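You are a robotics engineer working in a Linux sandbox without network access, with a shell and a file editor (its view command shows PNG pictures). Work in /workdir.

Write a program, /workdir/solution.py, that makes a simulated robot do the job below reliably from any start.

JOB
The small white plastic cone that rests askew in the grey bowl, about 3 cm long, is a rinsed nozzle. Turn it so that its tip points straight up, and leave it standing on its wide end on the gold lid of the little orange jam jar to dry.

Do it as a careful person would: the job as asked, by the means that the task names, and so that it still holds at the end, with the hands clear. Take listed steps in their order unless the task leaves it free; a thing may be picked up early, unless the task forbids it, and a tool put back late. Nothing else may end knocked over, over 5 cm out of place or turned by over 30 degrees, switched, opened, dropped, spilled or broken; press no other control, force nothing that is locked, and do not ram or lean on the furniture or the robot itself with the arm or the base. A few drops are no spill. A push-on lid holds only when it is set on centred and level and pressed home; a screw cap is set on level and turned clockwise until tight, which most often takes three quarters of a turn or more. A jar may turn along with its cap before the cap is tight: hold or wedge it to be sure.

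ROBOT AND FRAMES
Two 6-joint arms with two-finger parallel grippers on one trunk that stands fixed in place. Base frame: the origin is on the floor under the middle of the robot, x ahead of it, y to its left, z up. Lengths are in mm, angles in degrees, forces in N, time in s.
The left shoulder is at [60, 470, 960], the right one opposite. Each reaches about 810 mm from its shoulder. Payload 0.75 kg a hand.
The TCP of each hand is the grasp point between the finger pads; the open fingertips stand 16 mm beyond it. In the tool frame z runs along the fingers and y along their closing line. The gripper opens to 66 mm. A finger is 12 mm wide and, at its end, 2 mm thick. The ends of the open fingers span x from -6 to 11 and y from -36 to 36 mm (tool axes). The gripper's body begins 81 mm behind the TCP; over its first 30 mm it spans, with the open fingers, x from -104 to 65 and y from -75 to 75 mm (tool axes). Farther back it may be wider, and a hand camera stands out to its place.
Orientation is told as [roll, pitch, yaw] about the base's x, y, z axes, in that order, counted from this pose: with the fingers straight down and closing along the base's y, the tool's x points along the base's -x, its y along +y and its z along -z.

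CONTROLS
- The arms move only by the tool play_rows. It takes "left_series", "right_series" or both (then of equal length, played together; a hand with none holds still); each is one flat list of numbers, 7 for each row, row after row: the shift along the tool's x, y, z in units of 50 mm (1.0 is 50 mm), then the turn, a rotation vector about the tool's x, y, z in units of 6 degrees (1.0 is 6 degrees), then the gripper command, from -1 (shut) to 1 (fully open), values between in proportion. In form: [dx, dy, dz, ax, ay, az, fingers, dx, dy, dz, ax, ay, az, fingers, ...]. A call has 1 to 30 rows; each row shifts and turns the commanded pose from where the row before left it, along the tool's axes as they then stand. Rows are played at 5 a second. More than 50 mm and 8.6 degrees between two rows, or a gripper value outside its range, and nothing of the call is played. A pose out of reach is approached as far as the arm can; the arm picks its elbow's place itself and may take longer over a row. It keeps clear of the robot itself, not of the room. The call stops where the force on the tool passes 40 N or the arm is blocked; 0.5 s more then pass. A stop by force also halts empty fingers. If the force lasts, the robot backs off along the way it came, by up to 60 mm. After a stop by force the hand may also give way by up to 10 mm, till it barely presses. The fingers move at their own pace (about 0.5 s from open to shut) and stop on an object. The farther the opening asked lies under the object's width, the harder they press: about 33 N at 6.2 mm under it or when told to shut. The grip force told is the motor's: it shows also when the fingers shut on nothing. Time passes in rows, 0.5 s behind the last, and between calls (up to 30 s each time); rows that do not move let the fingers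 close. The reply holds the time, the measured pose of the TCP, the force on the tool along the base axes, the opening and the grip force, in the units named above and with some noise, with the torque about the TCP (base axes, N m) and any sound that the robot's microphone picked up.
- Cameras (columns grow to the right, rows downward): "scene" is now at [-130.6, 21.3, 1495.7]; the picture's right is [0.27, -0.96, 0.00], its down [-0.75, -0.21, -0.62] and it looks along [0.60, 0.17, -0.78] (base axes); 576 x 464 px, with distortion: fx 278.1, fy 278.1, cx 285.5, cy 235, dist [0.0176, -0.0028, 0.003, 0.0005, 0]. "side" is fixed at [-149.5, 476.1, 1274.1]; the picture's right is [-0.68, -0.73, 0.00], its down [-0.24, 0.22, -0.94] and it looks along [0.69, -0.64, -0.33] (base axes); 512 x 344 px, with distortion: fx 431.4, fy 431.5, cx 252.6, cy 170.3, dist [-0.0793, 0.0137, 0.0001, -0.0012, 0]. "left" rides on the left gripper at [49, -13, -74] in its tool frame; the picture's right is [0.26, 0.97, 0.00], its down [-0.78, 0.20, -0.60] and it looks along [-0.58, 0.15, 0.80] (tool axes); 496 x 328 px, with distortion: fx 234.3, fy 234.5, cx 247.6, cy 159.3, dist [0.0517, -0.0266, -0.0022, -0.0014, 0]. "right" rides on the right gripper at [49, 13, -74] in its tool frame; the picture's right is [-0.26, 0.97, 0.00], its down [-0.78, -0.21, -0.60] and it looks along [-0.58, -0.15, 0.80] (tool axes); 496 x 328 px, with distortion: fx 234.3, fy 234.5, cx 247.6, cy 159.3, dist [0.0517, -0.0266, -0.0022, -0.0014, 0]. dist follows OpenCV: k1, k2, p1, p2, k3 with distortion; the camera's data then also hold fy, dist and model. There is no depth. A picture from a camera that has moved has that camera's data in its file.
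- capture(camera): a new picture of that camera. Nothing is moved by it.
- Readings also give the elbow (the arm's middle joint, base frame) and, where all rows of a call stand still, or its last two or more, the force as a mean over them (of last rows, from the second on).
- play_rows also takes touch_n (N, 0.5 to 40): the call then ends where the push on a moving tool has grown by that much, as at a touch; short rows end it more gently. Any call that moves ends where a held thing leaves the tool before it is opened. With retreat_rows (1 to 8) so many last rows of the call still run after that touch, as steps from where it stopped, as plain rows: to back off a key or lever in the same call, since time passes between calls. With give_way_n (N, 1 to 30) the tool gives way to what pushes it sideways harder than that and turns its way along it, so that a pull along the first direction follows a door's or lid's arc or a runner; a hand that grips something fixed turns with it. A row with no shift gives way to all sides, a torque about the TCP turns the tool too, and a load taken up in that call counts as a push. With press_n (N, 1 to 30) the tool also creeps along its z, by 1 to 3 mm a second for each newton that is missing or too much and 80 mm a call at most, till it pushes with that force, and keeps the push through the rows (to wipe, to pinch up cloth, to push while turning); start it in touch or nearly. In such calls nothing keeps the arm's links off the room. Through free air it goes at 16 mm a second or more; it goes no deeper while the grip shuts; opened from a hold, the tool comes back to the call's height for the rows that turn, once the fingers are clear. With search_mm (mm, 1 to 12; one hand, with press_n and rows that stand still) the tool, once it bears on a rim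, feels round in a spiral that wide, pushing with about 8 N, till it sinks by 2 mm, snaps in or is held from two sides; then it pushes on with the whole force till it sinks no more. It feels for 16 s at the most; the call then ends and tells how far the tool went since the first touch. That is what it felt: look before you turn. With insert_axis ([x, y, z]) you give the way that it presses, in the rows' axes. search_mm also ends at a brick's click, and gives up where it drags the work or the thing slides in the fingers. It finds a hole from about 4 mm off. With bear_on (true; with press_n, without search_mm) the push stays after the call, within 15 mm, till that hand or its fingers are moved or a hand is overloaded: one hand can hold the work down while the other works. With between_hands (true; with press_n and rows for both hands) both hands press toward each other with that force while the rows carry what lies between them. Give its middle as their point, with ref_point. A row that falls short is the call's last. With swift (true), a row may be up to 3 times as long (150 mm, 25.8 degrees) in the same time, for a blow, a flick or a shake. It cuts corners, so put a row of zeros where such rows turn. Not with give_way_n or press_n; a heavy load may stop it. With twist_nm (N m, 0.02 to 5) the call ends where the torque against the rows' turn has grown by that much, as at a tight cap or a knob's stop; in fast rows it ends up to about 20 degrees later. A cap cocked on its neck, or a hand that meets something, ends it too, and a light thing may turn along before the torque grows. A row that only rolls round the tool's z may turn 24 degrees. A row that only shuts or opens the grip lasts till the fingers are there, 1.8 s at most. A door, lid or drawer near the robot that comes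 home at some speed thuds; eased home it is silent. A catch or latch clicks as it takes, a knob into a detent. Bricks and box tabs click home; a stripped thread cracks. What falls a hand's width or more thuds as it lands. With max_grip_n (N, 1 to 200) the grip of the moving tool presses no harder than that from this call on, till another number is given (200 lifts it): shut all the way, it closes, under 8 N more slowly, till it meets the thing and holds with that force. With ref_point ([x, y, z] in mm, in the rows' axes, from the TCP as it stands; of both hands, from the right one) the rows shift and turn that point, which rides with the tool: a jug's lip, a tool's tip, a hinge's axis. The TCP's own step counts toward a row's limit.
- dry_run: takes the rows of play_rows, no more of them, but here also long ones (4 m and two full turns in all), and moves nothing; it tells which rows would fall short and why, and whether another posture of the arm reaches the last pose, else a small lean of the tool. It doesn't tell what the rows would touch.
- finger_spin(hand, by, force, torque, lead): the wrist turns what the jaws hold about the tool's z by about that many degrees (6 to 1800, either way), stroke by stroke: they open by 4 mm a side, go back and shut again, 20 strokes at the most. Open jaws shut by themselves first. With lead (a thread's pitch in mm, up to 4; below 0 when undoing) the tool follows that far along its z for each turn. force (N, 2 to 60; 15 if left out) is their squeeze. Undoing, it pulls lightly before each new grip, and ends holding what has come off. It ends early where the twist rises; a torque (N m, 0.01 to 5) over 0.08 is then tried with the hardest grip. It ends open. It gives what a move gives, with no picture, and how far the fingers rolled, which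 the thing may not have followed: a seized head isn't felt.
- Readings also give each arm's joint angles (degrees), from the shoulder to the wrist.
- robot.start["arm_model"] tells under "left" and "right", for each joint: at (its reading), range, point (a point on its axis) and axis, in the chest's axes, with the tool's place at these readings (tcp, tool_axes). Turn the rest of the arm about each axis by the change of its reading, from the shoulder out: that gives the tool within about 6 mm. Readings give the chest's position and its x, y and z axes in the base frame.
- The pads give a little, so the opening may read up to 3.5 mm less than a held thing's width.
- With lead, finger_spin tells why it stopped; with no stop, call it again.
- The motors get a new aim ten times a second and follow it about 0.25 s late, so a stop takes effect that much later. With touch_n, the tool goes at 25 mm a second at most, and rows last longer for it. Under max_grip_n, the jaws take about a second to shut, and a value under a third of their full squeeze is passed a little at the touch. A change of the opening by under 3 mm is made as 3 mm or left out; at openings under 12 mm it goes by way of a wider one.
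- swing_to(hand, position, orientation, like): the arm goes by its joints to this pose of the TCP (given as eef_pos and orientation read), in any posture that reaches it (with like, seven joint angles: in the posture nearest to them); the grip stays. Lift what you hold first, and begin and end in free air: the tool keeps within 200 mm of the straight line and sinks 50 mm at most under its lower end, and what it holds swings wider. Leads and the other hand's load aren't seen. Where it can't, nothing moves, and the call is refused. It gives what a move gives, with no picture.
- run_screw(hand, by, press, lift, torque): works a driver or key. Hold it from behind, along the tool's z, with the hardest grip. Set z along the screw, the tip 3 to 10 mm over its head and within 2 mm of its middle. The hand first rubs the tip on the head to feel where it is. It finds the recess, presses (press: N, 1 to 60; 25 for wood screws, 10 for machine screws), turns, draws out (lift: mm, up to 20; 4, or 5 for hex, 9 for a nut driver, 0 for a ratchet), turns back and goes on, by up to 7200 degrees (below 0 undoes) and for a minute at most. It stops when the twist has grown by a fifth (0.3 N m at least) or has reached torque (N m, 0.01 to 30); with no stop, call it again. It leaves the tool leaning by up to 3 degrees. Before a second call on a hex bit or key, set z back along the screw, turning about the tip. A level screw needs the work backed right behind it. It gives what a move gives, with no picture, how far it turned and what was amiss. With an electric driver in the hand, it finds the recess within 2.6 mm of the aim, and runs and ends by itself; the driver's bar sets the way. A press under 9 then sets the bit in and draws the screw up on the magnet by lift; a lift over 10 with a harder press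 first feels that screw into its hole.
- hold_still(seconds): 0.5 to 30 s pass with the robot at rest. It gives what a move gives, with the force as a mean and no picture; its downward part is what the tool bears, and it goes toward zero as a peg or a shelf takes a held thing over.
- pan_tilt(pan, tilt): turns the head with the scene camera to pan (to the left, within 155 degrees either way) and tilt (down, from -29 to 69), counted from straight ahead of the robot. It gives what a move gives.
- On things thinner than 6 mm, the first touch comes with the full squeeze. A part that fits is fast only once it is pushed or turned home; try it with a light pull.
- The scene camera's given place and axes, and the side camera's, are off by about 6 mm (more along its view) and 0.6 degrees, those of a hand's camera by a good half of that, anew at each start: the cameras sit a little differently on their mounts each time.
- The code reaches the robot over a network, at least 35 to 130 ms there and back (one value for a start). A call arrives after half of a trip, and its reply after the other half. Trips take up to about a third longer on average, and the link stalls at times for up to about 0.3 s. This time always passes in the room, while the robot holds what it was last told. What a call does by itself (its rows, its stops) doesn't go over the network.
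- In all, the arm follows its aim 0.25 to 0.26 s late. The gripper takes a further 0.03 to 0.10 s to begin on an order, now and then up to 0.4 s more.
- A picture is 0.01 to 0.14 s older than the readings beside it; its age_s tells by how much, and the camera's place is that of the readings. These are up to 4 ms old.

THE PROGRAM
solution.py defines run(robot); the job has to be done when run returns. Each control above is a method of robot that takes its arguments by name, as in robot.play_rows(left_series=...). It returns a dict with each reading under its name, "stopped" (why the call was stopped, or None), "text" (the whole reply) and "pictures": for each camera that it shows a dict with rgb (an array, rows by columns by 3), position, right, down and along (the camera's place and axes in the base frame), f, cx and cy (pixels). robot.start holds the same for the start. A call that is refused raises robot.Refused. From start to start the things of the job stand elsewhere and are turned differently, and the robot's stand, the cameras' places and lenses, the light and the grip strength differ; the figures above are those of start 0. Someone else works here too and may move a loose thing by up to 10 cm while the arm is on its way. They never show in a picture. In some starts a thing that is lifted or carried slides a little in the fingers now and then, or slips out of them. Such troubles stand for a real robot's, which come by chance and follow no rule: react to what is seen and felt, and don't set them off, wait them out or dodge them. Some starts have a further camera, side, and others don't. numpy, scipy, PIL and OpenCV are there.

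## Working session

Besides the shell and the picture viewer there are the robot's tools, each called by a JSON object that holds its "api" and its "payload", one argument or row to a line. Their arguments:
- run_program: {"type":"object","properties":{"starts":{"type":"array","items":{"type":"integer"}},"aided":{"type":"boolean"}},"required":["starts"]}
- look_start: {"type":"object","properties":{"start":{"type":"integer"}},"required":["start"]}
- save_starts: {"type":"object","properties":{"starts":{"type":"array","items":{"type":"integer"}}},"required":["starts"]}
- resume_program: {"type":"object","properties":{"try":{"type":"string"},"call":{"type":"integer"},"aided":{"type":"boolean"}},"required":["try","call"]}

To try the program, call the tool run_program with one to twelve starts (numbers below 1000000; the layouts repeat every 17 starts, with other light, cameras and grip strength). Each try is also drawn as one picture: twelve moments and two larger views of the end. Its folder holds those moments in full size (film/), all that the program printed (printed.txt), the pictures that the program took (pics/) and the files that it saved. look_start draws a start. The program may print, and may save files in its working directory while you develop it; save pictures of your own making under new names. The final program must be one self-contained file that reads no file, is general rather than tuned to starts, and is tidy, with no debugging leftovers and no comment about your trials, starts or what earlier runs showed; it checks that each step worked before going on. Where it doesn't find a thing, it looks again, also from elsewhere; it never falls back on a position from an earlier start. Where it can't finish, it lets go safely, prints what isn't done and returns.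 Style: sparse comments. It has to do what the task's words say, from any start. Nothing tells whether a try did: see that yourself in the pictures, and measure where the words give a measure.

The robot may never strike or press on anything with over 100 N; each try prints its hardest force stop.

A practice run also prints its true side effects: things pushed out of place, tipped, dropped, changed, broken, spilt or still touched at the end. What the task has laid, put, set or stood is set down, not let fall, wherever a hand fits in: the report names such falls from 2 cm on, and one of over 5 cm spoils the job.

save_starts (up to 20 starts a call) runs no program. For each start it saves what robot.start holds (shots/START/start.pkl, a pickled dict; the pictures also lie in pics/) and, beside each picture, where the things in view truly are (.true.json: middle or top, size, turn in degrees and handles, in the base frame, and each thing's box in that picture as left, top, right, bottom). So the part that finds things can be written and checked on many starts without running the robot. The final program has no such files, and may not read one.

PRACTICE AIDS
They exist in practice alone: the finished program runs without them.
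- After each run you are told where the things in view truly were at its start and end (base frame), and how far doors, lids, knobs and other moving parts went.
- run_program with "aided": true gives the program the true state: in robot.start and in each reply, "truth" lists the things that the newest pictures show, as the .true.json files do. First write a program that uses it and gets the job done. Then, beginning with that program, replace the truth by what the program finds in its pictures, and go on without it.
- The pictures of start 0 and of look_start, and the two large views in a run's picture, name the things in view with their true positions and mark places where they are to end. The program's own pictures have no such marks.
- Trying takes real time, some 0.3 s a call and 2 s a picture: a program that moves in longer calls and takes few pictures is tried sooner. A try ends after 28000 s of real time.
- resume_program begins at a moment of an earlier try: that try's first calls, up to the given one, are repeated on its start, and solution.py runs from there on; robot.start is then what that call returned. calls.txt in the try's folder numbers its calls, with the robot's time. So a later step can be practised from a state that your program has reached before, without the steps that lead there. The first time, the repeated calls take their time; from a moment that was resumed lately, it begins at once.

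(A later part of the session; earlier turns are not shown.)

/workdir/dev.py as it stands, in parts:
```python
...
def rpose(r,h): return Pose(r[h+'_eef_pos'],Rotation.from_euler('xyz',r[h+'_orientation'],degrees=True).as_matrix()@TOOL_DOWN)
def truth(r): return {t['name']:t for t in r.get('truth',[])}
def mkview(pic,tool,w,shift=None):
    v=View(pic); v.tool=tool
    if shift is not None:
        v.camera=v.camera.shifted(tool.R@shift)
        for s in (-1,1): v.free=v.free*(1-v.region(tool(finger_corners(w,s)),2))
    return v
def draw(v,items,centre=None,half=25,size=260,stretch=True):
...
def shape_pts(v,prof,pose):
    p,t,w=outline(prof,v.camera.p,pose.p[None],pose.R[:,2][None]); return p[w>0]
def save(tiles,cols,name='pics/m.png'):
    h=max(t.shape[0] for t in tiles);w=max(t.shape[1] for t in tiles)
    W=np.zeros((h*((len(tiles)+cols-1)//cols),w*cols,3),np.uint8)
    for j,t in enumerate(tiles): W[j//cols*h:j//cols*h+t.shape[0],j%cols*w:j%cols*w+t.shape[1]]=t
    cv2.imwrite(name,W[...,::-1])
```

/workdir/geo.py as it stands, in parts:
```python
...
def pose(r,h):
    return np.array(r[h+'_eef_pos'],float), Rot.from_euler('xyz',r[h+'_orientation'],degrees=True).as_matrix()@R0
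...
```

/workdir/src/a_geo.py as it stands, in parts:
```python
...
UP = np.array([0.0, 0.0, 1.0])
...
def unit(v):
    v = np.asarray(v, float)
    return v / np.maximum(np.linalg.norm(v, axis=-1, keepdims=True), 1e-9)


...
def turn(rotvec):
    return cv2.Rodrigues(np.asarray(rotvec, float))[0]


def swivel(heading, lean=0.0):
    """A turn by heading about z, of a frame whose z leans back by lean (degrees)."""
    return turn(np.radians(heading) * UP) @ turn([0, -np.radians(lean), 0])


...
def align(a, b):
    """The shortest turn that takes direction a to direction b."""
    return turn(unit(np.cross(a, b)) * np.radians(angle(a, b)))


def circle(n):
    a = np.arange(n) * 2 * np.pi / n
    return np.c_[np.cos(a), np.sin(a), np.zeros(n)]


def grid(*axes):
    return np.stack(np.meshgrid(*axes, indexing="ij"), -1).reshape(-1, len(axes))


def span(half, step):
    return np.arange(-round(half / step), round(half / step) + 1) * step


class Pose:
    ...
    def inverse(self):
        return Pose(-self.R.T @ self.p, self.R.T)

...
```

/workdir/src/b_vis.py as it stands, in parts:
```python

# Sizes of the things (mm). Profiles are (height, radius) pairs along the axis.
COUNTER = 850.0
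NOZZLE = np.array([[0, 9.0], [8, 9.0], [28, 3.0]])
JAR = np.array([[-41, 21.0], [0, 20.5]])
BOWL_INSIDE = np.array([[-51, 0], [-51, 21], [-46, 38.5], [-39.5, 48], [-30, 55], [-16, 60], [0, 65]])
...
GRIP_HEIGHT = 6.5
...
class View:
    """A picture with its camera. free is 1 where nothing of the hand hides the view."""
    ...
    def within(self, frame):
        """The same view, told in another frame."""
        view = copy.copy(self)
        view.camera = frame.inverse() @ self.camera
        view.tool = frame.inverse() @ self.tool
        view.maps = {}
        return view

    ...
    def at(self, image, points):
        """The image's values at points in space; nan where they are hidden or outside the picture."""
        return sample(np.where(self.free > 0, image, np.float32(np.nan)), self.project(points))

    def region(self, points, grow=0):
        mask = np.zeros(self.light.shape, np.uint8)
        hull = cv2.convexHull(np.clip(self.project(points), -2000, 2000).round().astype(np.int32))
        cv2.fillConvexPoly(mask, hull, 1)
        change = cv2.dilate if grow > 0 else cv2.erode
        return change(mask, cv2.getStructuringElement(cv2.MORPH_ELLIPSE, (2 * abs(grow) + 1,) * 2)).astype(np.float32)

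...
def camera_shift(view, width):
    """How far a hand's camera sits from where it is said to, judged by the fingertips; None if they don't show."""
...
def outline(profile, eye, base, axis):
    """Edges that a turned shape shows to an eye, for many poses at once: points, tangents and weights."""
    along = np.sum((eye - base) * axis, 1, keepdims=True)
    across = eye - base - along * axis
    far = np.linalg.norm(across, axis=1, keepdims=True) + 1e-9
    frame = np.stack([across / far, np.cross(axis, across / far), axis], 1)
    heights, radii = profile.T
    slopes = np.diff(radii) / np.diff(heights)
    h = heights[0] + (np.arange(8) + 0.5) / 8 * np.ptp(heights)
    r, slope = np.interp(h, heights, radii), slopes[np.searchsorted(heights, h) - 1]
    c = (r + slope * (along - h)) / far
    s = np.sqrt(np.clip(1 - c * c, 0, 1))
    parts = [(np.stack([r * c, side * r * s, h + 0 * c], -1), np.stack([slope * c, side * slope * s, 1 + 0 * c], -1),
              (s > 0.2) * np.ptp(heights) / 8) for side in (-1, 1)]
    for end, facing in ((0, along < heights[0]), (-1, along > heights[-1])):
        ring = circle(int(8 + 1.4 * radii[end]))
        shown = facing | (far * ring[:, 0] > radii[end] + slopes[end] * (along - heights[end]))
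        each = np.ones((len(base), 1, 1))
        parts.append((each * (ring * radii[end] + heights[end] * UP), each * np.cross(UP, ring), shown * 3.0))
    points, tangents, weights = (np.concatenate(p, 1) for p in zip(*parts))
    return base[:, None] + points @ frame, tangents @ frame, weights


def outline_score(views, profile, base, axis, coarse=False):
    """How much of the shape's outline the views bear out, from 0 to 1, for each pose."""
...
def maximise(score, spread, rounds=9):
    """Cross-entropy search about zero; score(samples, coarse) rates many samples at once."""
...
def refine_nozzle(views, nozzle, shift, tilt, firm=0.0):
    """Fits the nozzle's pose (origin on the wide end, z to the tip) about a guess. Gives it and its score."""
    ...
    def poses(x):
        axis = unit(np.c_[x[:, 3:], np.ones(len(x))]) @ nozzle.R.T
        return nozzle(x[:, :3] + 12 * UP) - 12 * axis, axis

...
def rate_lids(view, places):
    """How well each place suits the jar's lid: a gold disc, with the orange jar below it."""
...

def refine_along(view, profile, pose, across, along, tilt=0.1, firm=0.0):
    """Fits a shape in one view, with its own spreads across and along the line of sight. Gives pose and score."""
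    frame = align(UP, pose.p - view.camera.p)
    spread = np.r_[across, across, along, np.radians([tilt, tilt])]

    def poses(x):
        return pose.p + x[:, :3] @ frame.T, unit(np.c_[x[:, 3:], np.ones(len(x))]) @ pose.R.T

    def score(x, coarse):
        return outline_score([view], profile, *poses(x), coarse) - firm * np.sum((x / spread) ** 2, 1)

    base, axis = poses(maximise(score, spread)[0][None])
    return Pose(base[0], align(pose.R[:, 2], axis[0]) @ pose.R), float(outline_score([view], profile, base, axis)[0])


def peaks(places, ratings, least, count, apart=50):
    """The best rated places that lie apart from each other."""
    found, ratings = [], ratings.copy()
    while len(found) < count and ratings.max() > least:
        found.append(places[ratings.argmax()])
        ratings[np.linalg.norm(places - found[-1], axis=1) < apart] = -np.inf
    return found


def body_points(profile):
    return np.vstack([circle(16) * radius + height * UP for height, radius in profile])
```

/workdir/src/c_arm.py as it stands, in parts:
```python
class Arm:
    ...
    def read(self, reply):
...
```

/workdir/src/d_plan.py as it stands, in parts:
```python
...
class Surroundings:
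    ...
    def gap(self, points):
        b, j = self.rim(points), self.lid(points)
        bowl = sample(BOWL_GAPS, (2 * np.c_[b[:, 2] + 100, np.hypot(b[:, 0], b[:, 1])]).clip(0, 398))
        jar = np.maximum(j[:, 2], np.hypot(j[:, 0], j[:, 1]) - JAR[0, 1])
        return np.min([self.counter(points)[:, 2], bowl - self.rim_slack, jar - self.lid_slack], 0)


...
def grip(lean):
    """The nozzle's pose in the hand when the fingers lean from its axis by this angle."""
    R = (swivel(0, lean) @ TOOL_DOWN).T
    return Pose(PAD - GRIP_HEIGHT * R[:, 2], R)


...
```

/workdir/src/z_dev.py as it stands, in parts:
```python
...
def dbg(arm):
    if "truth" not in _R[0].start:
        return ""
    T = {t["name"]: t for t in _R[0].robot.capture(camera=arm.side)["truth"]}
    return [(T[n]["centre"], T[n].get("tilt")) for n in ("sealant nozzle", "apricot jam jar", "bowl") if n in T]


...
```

View /workdir/runs/005_start3/film.png

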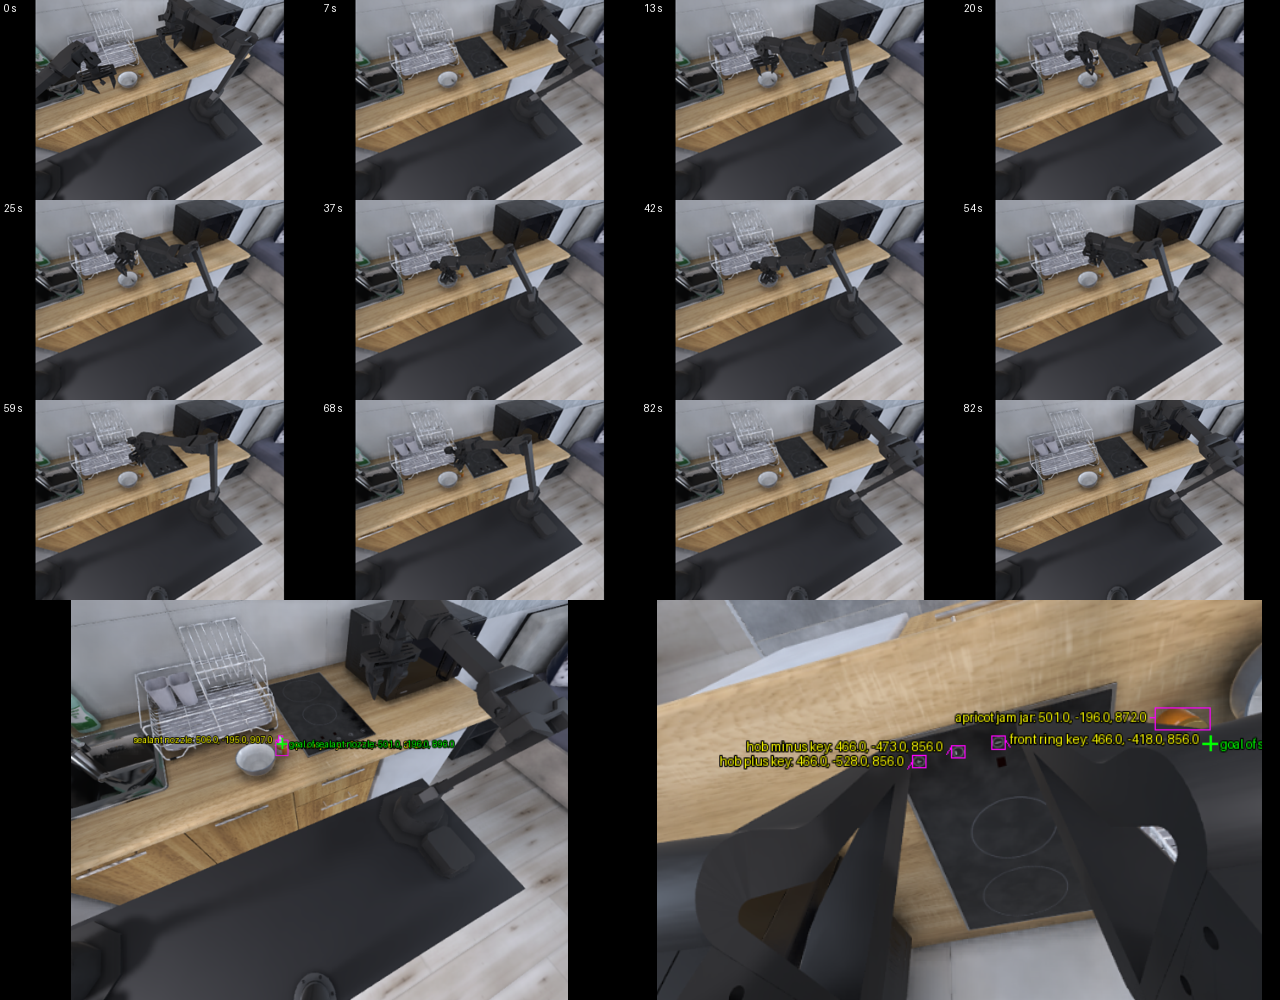

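```bash
cd /workdir && cat >> dev.py <<'E'
def load(run):
    s,log=pickle.load(open(f'/workdir/runs/{run}/log.pkl','rb')); return s,log
def hview(s,log,k,shift=np.zeros(3),mask=True):
    """view of the capture that is call number k (1-based as in notes)"""
    name,kw,r=log[k-1]; side=kw['camera']
    w=[x[2][side+'_gripper_width'] for x in log[:k] if side+'_gripper_width' in x[2]][-1]
    v=View(r['pictures'][side]); mount=rpose(s,side).inverse()@View(s['pictures'][side]).camera
    tool=v.camera@mount.inverse()
    v=mkview(r['pictures'][side],tool,w,shift); v.w=w
    return v
def caps(log): return [k+1 for k,(n,kw,r) in enumerate(log) if n=='capture' and kw['camera'] in('left','right')]
E
cat > t11.py <<'E'
from dev import *
s,log=load(sys.argv[1]); tiles=[]
for k in caps(log):
    v=hview(s,log,k); print(k,v.w,camera_shift(v,v.w))
    im=draw(v,[],size=372); cv2.putText(im,str(k),(5,20),0,.7,(255,0,0),2); tiles.append(im)
save(tiles,4)
E
python t11.py 005_start7
```

```text
6 65.9 None
9 65.9 None
13 65.9 None
17 28.0 [ 1.6 -1.8 -2. ]
19 28.0 [ 1.6 -1.8 -2. ]
21 28.0 [ 1.7 -1.9 -2.3]
29 17.8 None
31 17.8 None
33 17.8 None
36 17.4 None
40 39.5 [ 1.5 -1.8 -1.8]
```

View /workdir/pics/m.png

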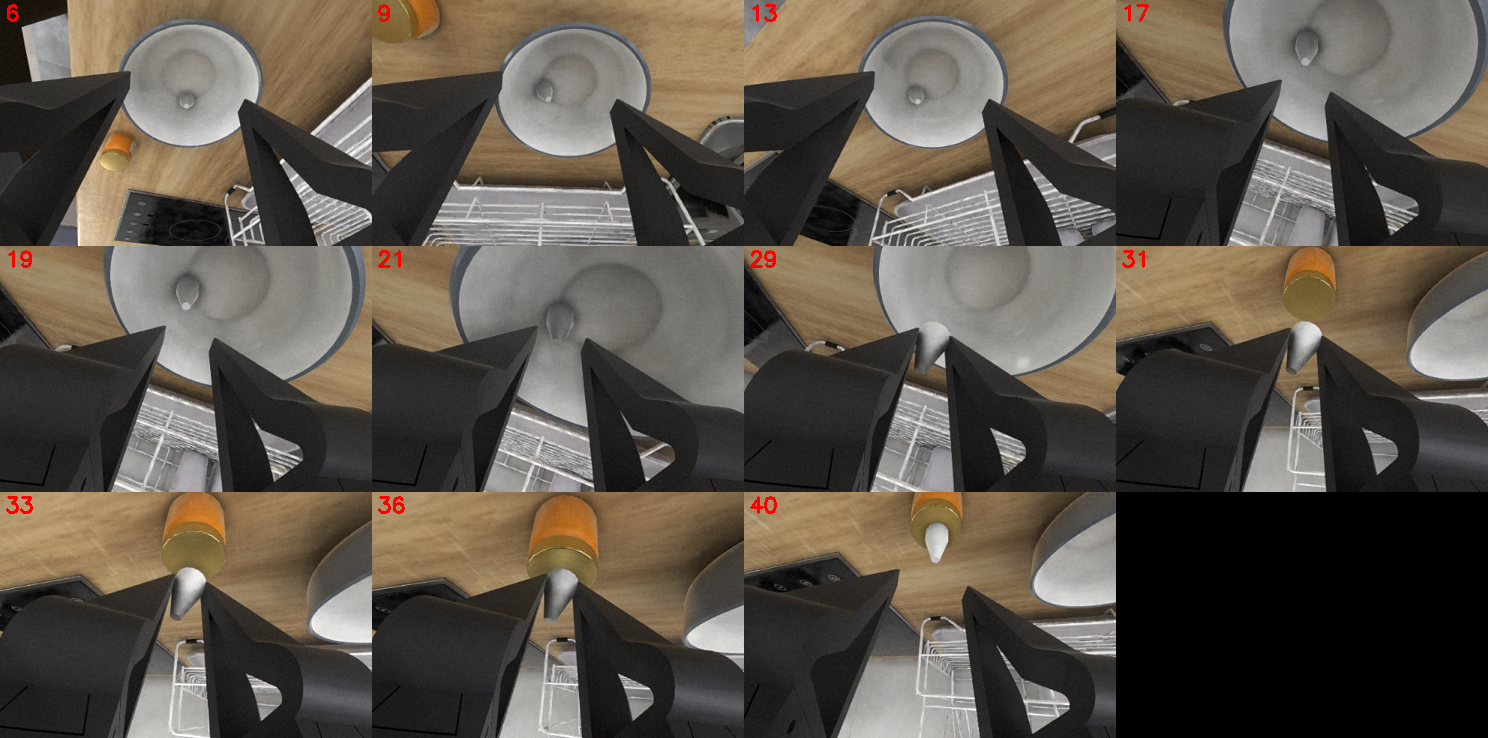

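```bash
cd /workdir && cat > t12.py <<'E'
from dev import *
tiles=[]
for run,ks in (('005_start2',(32,34,41)),('005_start3',(34,36,43)),('005_start7',(31,33,40)),('005_start15',(30,32,39))):
    s,log=load(run); sh=camera_shift(hview(s,log,21 if run!='005_start2' and run!='005_start3' else (20 if run=='005_start2' else 22)),28)
    j=np.array(truth(s)['apricot jam jar']['centre'])+[0,0,21]
    for k in ks:
        v=hview(s,log,k,sh)
        P=j+grid(span(30,3),span(30,3),[-9,0,9]); sc=rate_lids(v,P)
        lid,q=refine_along(v,JAR,Pose(P[sc.argmax()]),3,6,1.5,.005)
        print(run,k,lid.p-j,q)
        tiles.append(draw(v,[(shape_pts(v,JAR,lid),(0,0,255))],lid.p-10*UP,38,370,False))
save(tiles,4)
E
python t12.py
```

```text
005_start2 32 [ 3.3  1.8 -3.4] 0.6863111848685336
005_start2 34 [ 1.1  1.2 -2. ] 0.5587009485731733
005_start2 41 [ 2.   0.9 -1.3] 0.6615851433036175
005_start3 34 [ 2.3 -2.8 -3.3] 0.6239077477775355
005_start3 36 [ 1.  -1.7 -6.1] 0.558615236650122
005_start3 43 [ 1.3 -3.6 -3.2] 0.5782957203765499
005_start7 31 [ 3.2  4.9 -1.2] 0.6549178254731158
005_start7 33 [ 3.5  4.5 -0.7] 0.5635356396119645
005_start7 40 [ 5.1  4.2 -4.1] 0.51634377038543
005_start15 30 [ 4.8  1.5 -4.8] 0.6425135390951913
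005_start15 32 [ 0.8  1.6 -4.9] 0.6172587586497452
005_start15 39 [ 2.3  1.4 -1.3] 0.5675652760140439
```

View /workdir/pics/m.png

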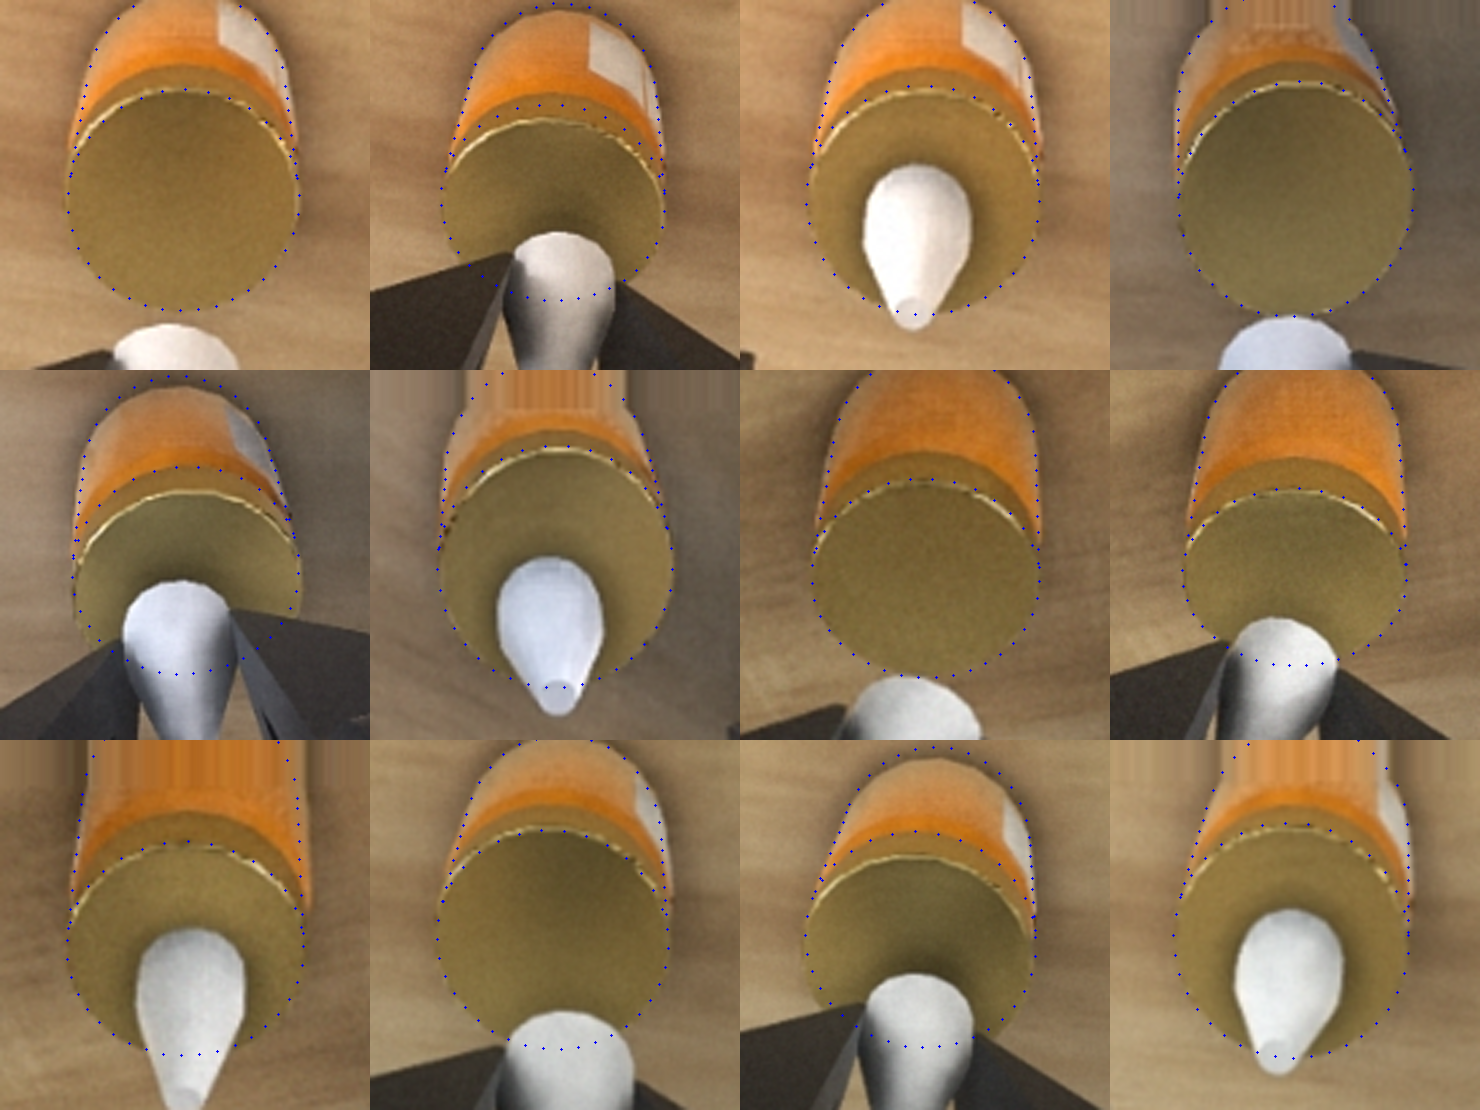

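```bash
cd /workdir && python - <<'E'
p='src/b_vis.py'; s=open(p).read()
s=s.replace('''Profiles are (height, radius) pairs along the axis.''','''Profiles give height, radius and whether an edge shows there.''')
s=s.replace("NOZZLE = np.array([[0, 9.0], [8, 9.0], [28, 3.0]])","NOZZLE = np.array([[0, 9, 1], [8, 9, 0], [28, 3, 1]], float)")
s=s.replace("JAR = np.array([[-41, 21.0], [0, 20.5]])","JAR = np.array([[-43, 19, 1], [-40, 21, 0], [-12, 21, 0], [-7, 19.7, 1], [0, 19.7, 1]])")
s=s.replace("heights, radii = profile.T","heights, radii, edged = profile.T")
old=s[s.index("    for end, facing in ((0, along"):s.index("    points, tangents, weights = (np.concatenate")]
new='''    for k in np.flatnonzero(edged):
        ring = circle(int(8 + 1.4 * radii[k]))
        shown = far * ring[:, 0] > radii[k] + slopes[min(k, len(slopes) - 1)] * (along - heights[k])
        shown |= (k == 0) & (along < heights[0]) | (k == len(slopes)) & (along > heights[-1])
        each = np.ones((len(base), 1, 1))
        parts.append((each * (ring * radii[k] + heights[k] * UP), each * np.cross(UP, ring), shown * 3.0))
'''
s=s.replace(old,new)
s=s.replace("for height, radius in profile]","for height, radius, _ in profile]")
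open(p,'w').write(s)
p='src/d_plan.py'; s=open(p).read()
s=s.replace("- JAR[0, 1])","- JAR[:, 1].max())")
open(p,'w').write(s)
E
cat > t13.py <<'E'
from dev import *
from scipy.optimize import minimize
V=[];N=[]
for run,ks in (('005_start2',(30,32,34,37,41)),('005_start3',(32,34,36,39,43)),('005_start7',(31,33,36,40)),('005_start15',(28,30,32,35,39))):
    s,log=load(run); sh=camera_shift(hview(s,log,21 if run!='005_start2' and run!='005_start3' else (20 if run=='005_start2' else 22)),28)
    j=np.array(truth(s)['apricot jam jar']['centre'])+[0,0,21]
    for k in ks:
        v=hview(s,log,k,sh)
        if v.w<20: v.free=v.free*(1-v.region((v.tool@grip(14))(body_points(NOZZLE)),5))
        P=j+grid(span(30,3),span(30,3),[-9,0,9]); sc=rate_lids(v,P)
        lid,q=refine_along(v,JAR,Pose(P[sc.argmax()]),3,6,1.5,.005)
        V.append([v,lid,j,run,k])
        if v.w>20: N.append([v,refine_along(v,NOZZLE,lid,3,4,3)[0],j,run,k])
def polish(v,prof,pose):
    fr=align(UP,pose.p-v.camera.p); sp=np.array([.3,.3,1.5,.02,.02])
    f=lambda x:(pose.p+x[:,:3]@fr.T,unit(np.c_[x[:,3:],np.ones(len(x))])@pose.R.T)
    x,q=maximise(lambda x,c:outline_score([v],prof,*f(x),False),sp,5)
    b,a=f(x[None]); return Pose(b[0],align(UP,a[0])),q
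def calib(V,mk,par,steps):
    def tot(par,keep=False):
        t=0
        for e in V:
            p,q=polish(e[0],mk(par),e[1]); t+=q
            if keep: e[1]=p
        return t/len(V)
    best=tot(par,True)
    for rnd in range(4):
        for i in range(len(par)):
            for d in (1,-1):
                c=par.copy(); c[i]+=d*steps[i]/(1+rnd//2); q=tot(c)
                if q>best: par=c; best=tot(par,True); break
        print(np.round(par,2).tolist(),best,flush=True)
    return mk(par)
mk=lambda p:np.array([[-43,p[0],1],[-40,20.9,0],[-12,20.9,0],[-p[1],p[2],1],[0,p[3],1]])
J=calib(V,mk,np.array([19,7,19.7,19.7]),[1,.6,.3,.3])
mk=lambda p:np.array([[0,p[0],1],[p[1],8.95,0],[28,p[2],1]])
Nz=calib(N,mk,np.array([9,8,3.]),[.2,1,.2])
tiles=[]
for v,lid,j,run,k in V:
    print(run,k,lid.p-j,np.degrees(lid.R[:2,2]))
    tiles.append(draw(v,[(shape_pts(v,J,lid),(0,0,255))],lid.p-10*UP,38,250,False))
for v,n,j,run,k in N:
    print(run,k,n.p-j,np.degrees(n.R[:2,2]))
    tiles.append(draw(v,[(shape_pts(v,Nz,n),(255,0,0))],n.p+10*UP,22,250,False))
save(tiles,6)
E
time python t13.py
```

```text
[18.0, 7.6, 20.0, 20.0] 0.6200185247179693
[19.0, 8.2, 19.7, 19.7] 0.6287884452260895
[19.5, 8.5, 19.7, 19.85] 0.6305812198652468
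[19.0, 8.5, 19.7, 20.0] 0.6320319946498112
[9.2, 8.0, 3.0] 0.818578404218385
[9.4, 8.0, 3.0] 0.8229476157282479
[9.4, 8.5, 3.0] 0.8233587439307012
[9.3, 8.5, 3.0] 0.8234907708563842
005_start2 30 [-0.2  0.8  1.7] [ 0.4 -0.2]
005_start2 32 [-0.   0.9  2.1] [ 0.3 -0.4]
005_start2 34 [-2.5  1.1  1.8] [-7.  -0.7]
005_start2 37 [-0.   1.2 -4.6] [-2.   0.1]
005_start2 41 [-2.9  1.   4.1] [-7.2 -0.6]
005_start3 32 [ 0.8 -2.5  3.6] [-0.4  1.9]
005_start3 34 [ 0.6 -2.7  0.4] [1.2 3.1]
005_start3 36 [-0.1 -1.6  1.5] [-0.4  1.6]
005_start3 39 [-0.3 -1.  -0.4] [-1.1  1.6]
005_start3 43 [ 0.2 -4.1 -0.5] [-1.1  0.5]
005_start7 31 [1.  5.3 1.2] [ 0.2 -1.4]
005_start7 33 [2.  4.5 0.2] [ 0.7 -1.2]
005_start7 36 [1.9 4.3 1.3] [-1.4 -0.8]
005_start7 40 [1.6 5.5 1.1] [-0.  -1.8]
005_start15 28 [ 1.5  2.8 -1.8] [0.  2.1]
005_start15 30 [ 1.8  1.1 -0.6] [ 0.2 -1.6]
005_start15 32 [ 1.5  1.  -1. ] [ 1.  -1.5]
005_start15 35 [ 0.2  1.8 -5.6] [-3.   0.1]
005_start15 39 [0.8 1.9 1.4] [-0.4  0.9]
005_start2 41 [ 3.1  0.3 -1.1] [0.5 0.2]
005_start3 43 [ 6.4 -1.8 -2.8] [0.1 2.1]
005_start7 40 [ 6.   5.4 -0.8] [-0.  -1.6]
005_start15 39 [ 3.8  1.8 -0.9] [-0.8  0. ]
real	0m20.683s
user	0m20.565s
sys	0m0.284s
```

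View /workdir/pics/m.png

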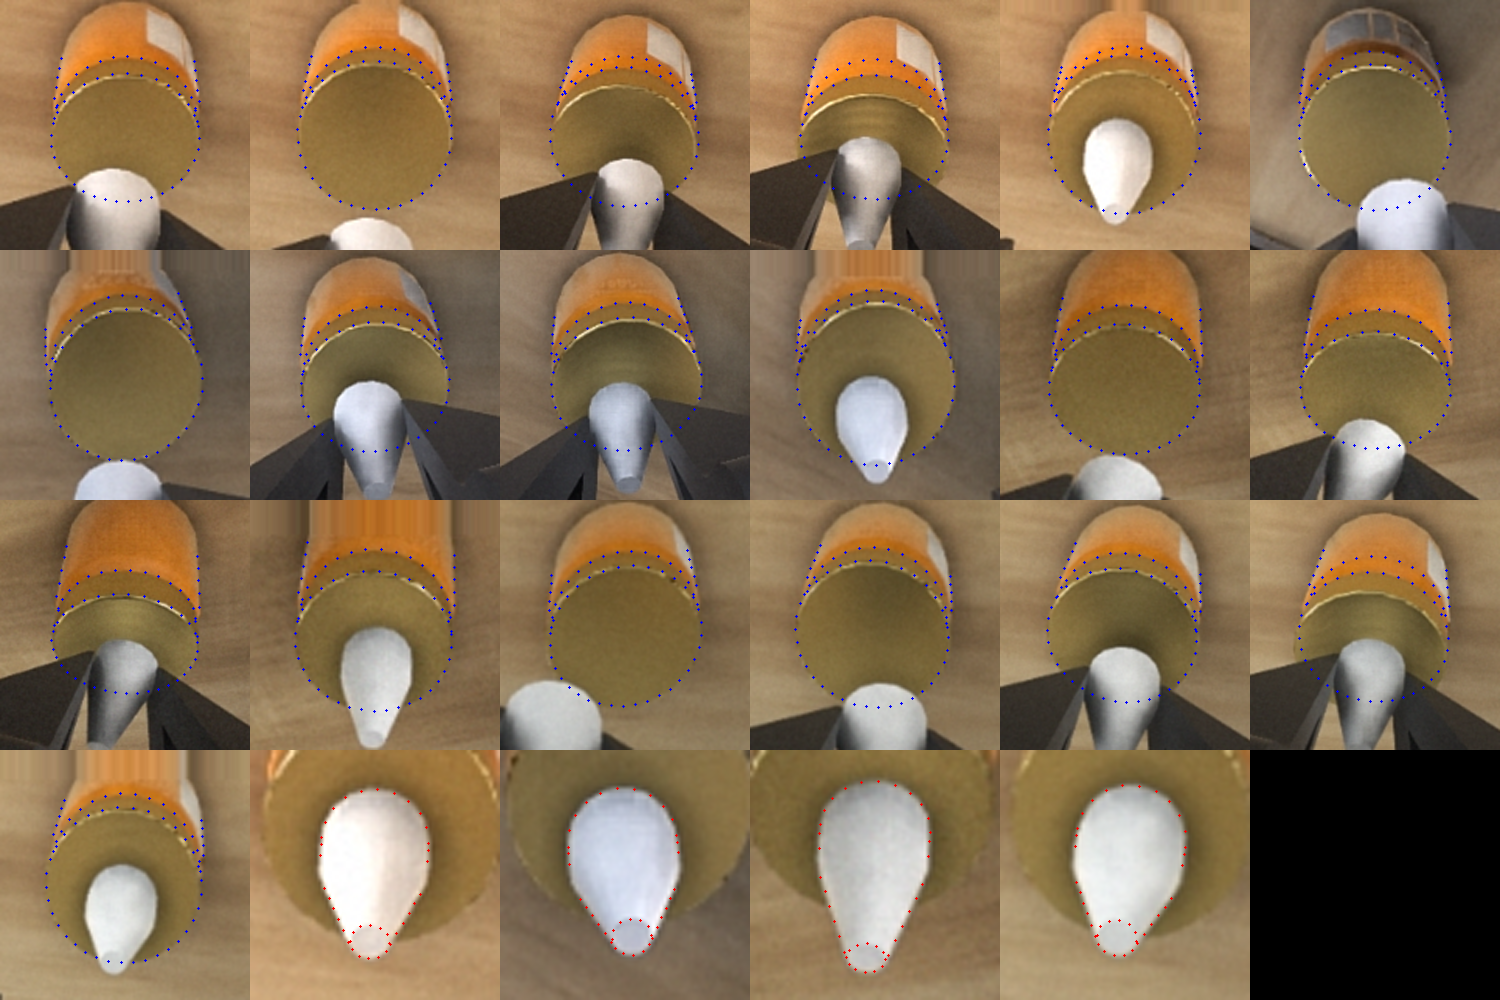

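```bash
cd /workdir && python - <<'E'
p='src/b_vis.py'; s=open(p).read()
s=s.replace("JAR = np.array([[-43, 19, 1], [-40, 21, 0], [-12, 21, 0], [-7, 19.7, 1], [0, 19.7, 1]])","JAR = np.array([[-41, 20.5, 1], [-12, 21, 0], [-8.3, 19.8, 1], [0, 20, 1]])")
s=s.replace('''def refine_along(view, profile, pose, across, along, tilt=0.1, firm=0.0):''','''def refine_along(view, profile, pose, across, along, tilt, firm=0.005, bonus=lambda view, base: 0):''')
s=s.replace('''        return outline_score([view], profile, *poses(x), coarse) - firm * np.sum((x / spread) ** 2, 1)
''','''        base, axis = poses(x)
        return outline_score([view], profile, base, axis, coarse) + bonus(view, base) - firm * np.sum((x / spread) ** 2, 1)
''')
s=s.replace('''def peaks(''','''def lid_seam(view, lids):
    """How clearly gold turns to orange at the lower edge of a lid at each place."""
    toward = view.camera.p - lids.mean(0)
    arc = circle(24)[np.arange(-4, 5)] @ swivel(np.degrees(np.arctan2(toward[1], toward[0]))).T * JAR[2, 1]
    above, below = (view.at(view.red, lids[:, None] + arc + (JAR[2, 0] + by) * UP) for by in (3, -3))
    return np.nan_to_num(below - above).clip(-0.25, 0.25).mean(1)


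def peaks(''')
open(p,'w').write(s)
E
cat > t14.py <<'E'
from dev import *
tiles=[]
for run,ks in (('005_start2',(30,32,34,37,41)),('005_start3',(32,34,36,39,43)),('005_start7',(31,33,36,40)),('005_start15',(28,30,32,35,39))):
    s,log=load(run); sh=camera_shift(hview(s,log,21 if run!='005_start2' and run!='005_start3' else (20 if run=='005_start2' else 22)),28)
    j=np.array(truth(s)['apricot jam jar']['centre'])+[0,0,21]
    for k in ks:
        v=hview(s,log,k,sh); o=[];it=[]
        if v.w<20:
            vt=v.within(v.tool)
            fits=[refine_nozzle([vt],grip(13)@Pose(GRIP_HEIGHT*UP,turn([np.radians(a),0,0]))@Pose(-GRIP_HEIGHT*UP),(2,.5,2),(6,3),.01) for a in (0,-15,15)]
            held,q=max(fits,key=lambda f:f[1]); o=[held.p,np.degrees(np.arctan2(-held.R[:2,2],-held.R[2,2])),np.round([f[1] for f in fits],2).tolist()]
            it=[(shape_pts(v,NOZZLE,v.tool@held),(255,0,0))]
            v.free=v.free*(1-v.region((v.tool@held)(body_points(NOZZLE)),3))
        P=j+grid(span(30,3),span(30,3),[-9,0,9]); sc=rate_lids(v,P)
        lid,q=refine_along(v,JAR,Pose(P[sc.argmax()]),3,7,1.5,.002,lid_seam)
        lid,q=refine_along(v,JAR,lid,1,3,1,.002,lid_seam)
        print(run,k,P[sc.argmax()]-j,lid.p-j,np.degrees(lid.R[:2,2]),'%.2f %.2f'%(q,lid_seam(v,lid.p[None])[0]),*o)
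        tiles.append(draw(v,[(shape_pts(v,JAR,lid),(0,0,255))]+it,lid.p+(5 if v.w>20 else 15)*UP,45,300,False))
save(tiles,5)
E
time python t14.py
```

```text
005_start2 30 [ 9.  3. -9.] [0.4 0.9 1. ] [-1.1 -0.7] 0.65 0.17 [ 4.9  0.1 18.9] [14.8 -0.4] [0.42, 0.34, 0.33]
005_start2 32 [ 3.  3. -9.] [0.4 1.  1.3] [-0.5 -0.3] 0.69 0.16 [ 4.8  0.1 19.1] [15.1 -0.5] [0.41, 0.32, 0.31]
005_start2 34 [ 0.  3. -9.] [0.4 1.2 1.8] [-1.  -0.5] 0.65 0.18 [ 4.9  0.1 19. ] [15.2 -0.5] [0.43, 0.35, 0.33]
005_start2 37 [ 3.  3. -9.] [1.1 0.9 0.3] [ 0.8 -0.1] 0.63 0.18 [ 4.8  0.1 19.1] [15.4 -0.7] [0.42, 0.34, 0.32]
005_start2 41 [ 0.  0. -9.] [0.3 0.9 2.1] [-1.3 -0.4] 0.66 0.14
005_start3 32 [ 3. -6. -9.] [ 0.8 -2.6  3.9] [-1.   2.9] 0.69 0.14 [ 5.  -0.1 20.2] [12.7 -0.6] [0.54, 0.33, 0.37]
005_start3 34 [ 3.  0. -9.] [ 0.2 -3.3  0.7] [0.2 1.7] 0.63 0.15 [ 4.8  0.1 21.4] [13.9  0.4] [0.5, 0.36, 0.39]
005_start3 36 [-3. -3.  0.] [-0.3 -1.6  2.4] [-1.5  1.6] 0.63 0.19 [ 4.9  0.  20.8] [13.2  0.1] [0.48, 0.36, 0.35]
005_start3 39 [-3. -3.  0.] [-0.4 -1.  -0.1] [-1.   1.4] 0.66 0.18 [ 4.9  0.1 20.9] [14.5  0.5] [0.48, 0.36, 0.35]
005_start3 43 [ 3. -3. -9.] [ 0.3 -4.1 -0.4] [-0.   1.2] 0.61 0.12
005_start7 31 [-3.  6.  0.] [0.9 5.5 2. ] [-1.5 -0.2] 0.65 0.17 [ 4.3  1.1 20.2] [10.5 10.9] [0.31, 0.33, 0.39]
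005_start7 33 [-3.  6.  0.] [1.5 4.8 1.5] [-1.2 -0.6] 0.62 0.18 [ 4.3  1.1 20.2] [10.2 10.9] [0.34, 0.32, 0.42]
005_start7 36 [ 6.  6. -9.] [1.9 4.3 1.1] [-0.5 -1. ] 0.60 0.18 [ 2.8  0.3 22.3] [9.  4.3] [0.38, 0.28, 0.33]
005_start7 40 [ 3.  6. -9.] [1.6 5.6 1.3] [-0.6 -0.9] 0.56 0.17
005_start15 28 [ 6.  0. -9.] [ 1.3  2.3 -1.2] [-1.4  0.1] 0.65 0.15 [ 5.4  0.3 20.3] [14.6  1.4] [0.44, 0.36, 0.36]
005_start15 30 [0. 0. 0.] [1.4 1.6 0.8] [-1.5 -0.3] 0.65 0.16 [ 5.5  0.3 20.3] [14.8  1.5] [0.45, 0.37, 0.35]
005_start15 32 [0. 0. 0.] [ 1.2  1.6 -0.5] [-1.2  0.1] 0.64 0.19 [ 5.5  0.2 20.2] [14.7  1.4] [0.45, 0.37, 0.35]
005_start15 35 [ 0.  3. -9.] [ 1.9  2.  -2.1] [0.7 0.7] 0.61 0.20 [ 5.8  0.1 18.8] [18.9  0.9] [0.44, 0.34, 0.33]
005_start15 39 [-3.  3.  9.] [1.3 1.5 0.8] [-1.1  0.5] 0.58 0.15
real	0m9.443s
user	0m9.397s
sys	0m0.224s
```

View /workdir/pics/m.png

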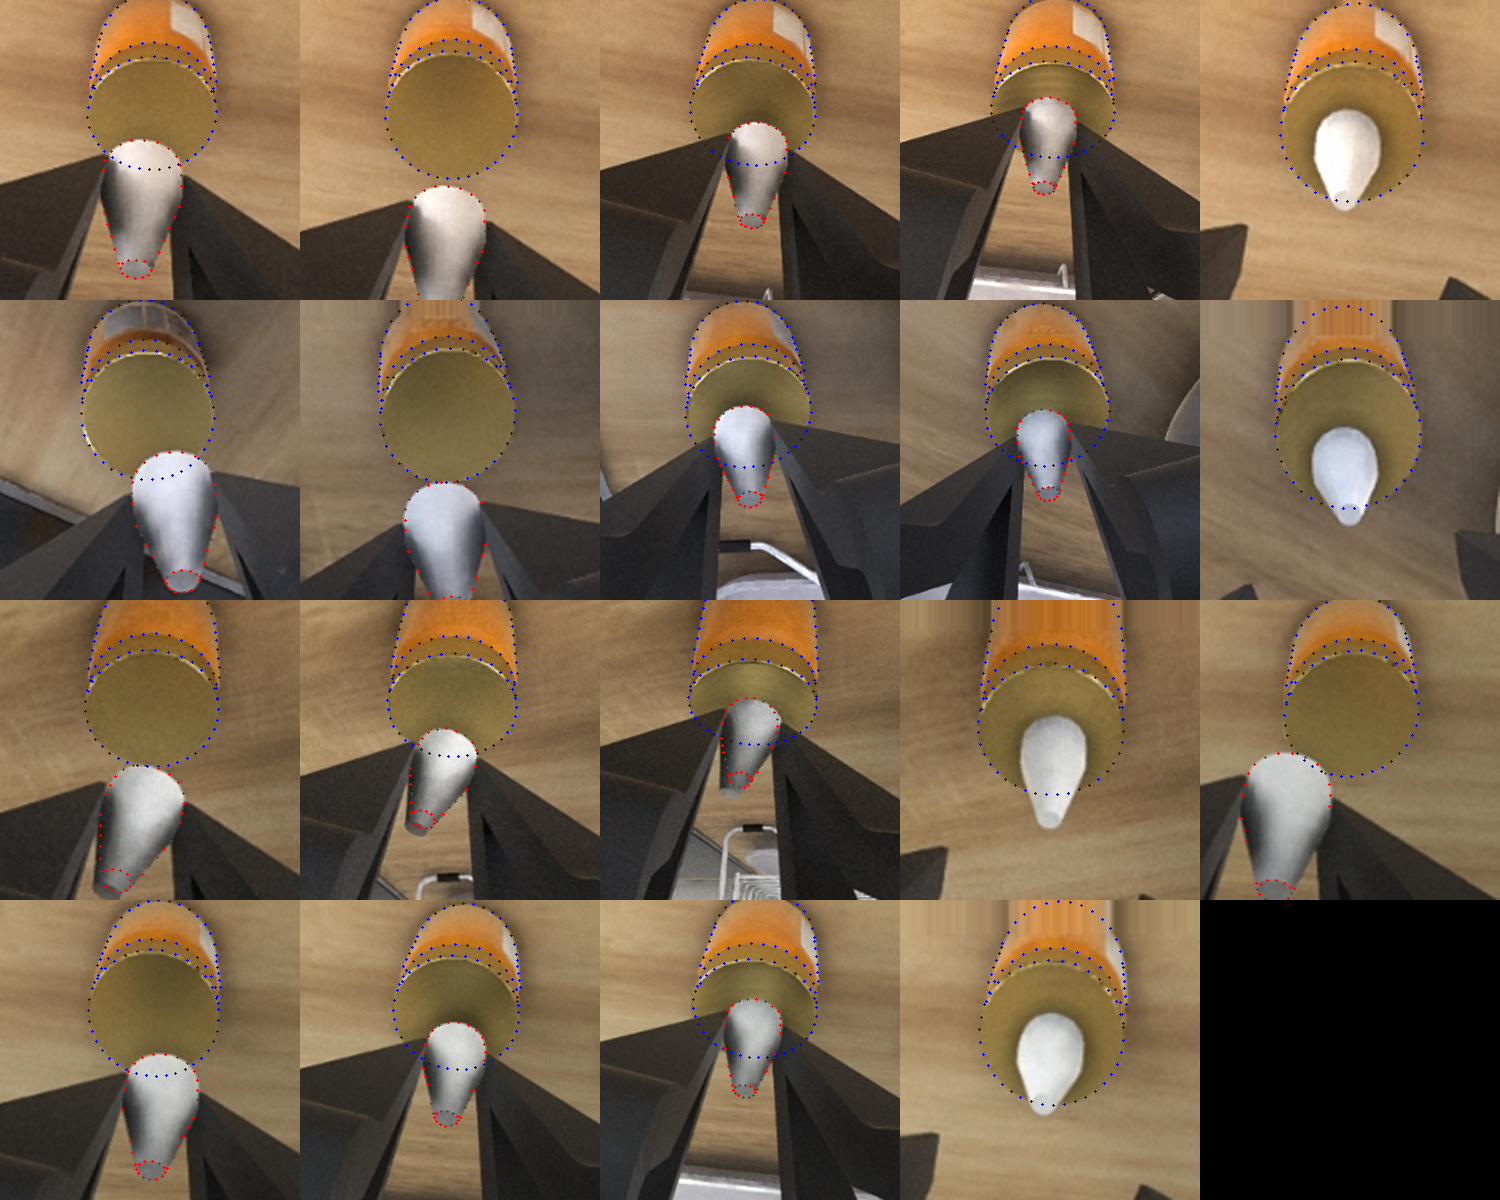

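```bash
cd /workdir && cat > t15.py <<'E'
from dev import *
tiles=[]
for run,ks in (('005_start2',(28,30,32,34,37)),('005_start3',(30,32,34,36,39)),('005_start7',(29,31,33,36)),('005_start15',(26,28,30,32,35))):
    s,log=load(run); sh=camera_shift(hview(s,log,21 if run!='005_start2' and run!='005_start3' else (20 if run=='005_start2' else 22)),28)
    for k in ks:
        v=hview(s,log,k,sh)
        vt=v.within(v.tool); vt.free=np.ones_like(vt.free)
        t=time.time()
        fits=[refine_nozzle([vt],grip(13)@Pose(GRIP_HEIGHT*UP,turn([np.radians(a),0,0]))@Pose(-GRIP_HEIGHT*UP),(2,.5,2),(6,3),.005) for a in (0,-15,15)]
        held,q=max(fits,key=lambda f:f[1]); o=[held.p,np.degrees(np.arctan2(-held.R[:2,2],-held.R[2,2])),np.round([f[1] for f in fits],2).tolist()]
        print(run,k,*o,'%.2f'%(time.time()-t))
        tiles.append(draw(v,[(shape_pts(v,NOZZLE,v.tool@held),(255,0,0))],(v.tool@held)(12*UP),24,250,False))
save(tiles,5)
E
time python t15.py
```

```text
005_start2 28 [ 4.6  0.4 19.2] [15.2  0.7] [0.63, 0.52, 0.48] 0.23
005_start2 30 [ 4.9  0.3 18.9] [15.   0.1] [0.72, 0.51, 0.54] 0.24
005_start2 32 [ 4.9  0.3 19. ] [15.4 -0. ] [0.71, 0.53, 0.51] 0.23
005_start2 34 [ 5.1  0.1 18.7] [15.4 -0.3] [0.75, 0.53, 0.54] 0.23
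005_start2 37 [ 5.   0.1 18.6] [15.2 -0.4] [0.75, 0.53, 0.53] 0.23
005_start3 30 [ 4.6 -0.3 22.1] [14.4 -0.6] [0.75, 0.48, 0.55] 0.24
005_start3 32 [ 5.  -0.2 21. ] [13.9 -0.9] [0.75, 0.51, 0.51] 0.23
005_start3 34 [ 5.  -0.2 21.2] [14.  -0.7] [0.72, 0.55, 0.58] 0.24
005_start3 36 [ 5.2 -0.1 20.7] [14.  -0.6] [0.71, 0.51, 0.53] 0.23
005_start3 39 [ 4.8  0.  21.2] [14.7  0.4] [0.67, 0.51, 0.54] 0.23
005_start7 29 [ 4.8  1.2 20.4] [21.8 13.7] [0.48, 0.45, 0.62] 0.23
005_start7 31 [ 5.4  1.  20.1] [23.3 13.3] [0.61, 0.47, 0.7] 0.23
005_start7 33 [ 5.2  1.1 19.6] [21.2 14. ] [0.66, 0.47, 0.74] 0.24
005_start7 36 [ 4.1  0.6 19.5] [11.7  8.1] [0.62, 0.49, 0.62] 0.24
005_start15 26 [ 5.4  0.4 20.2] [14.2  1.6] [0.71, 0.52, 0.64] 0.23
005_start15 28 [ 5.5  0.3 19.9] [14.   1.7] [0.7, 0.53, 0.55] 0.24
005_start15 30 [ 5.4  0.4 19.9] [14.2  2. ] [0.7, 0.49, 0.54] 0.23
005_start15 32 [ 5.7  0.4 19.7] [14.4  2.2] [0.72, 0.58, 0.58] 0.23
005_start15 35 [ 6.   0.3 18.6] [19.   1.6] [0.71, 0.57, 0.52] 0.23
real	0m5.288s
user	0m5.308s
sys	0m0.160s
```

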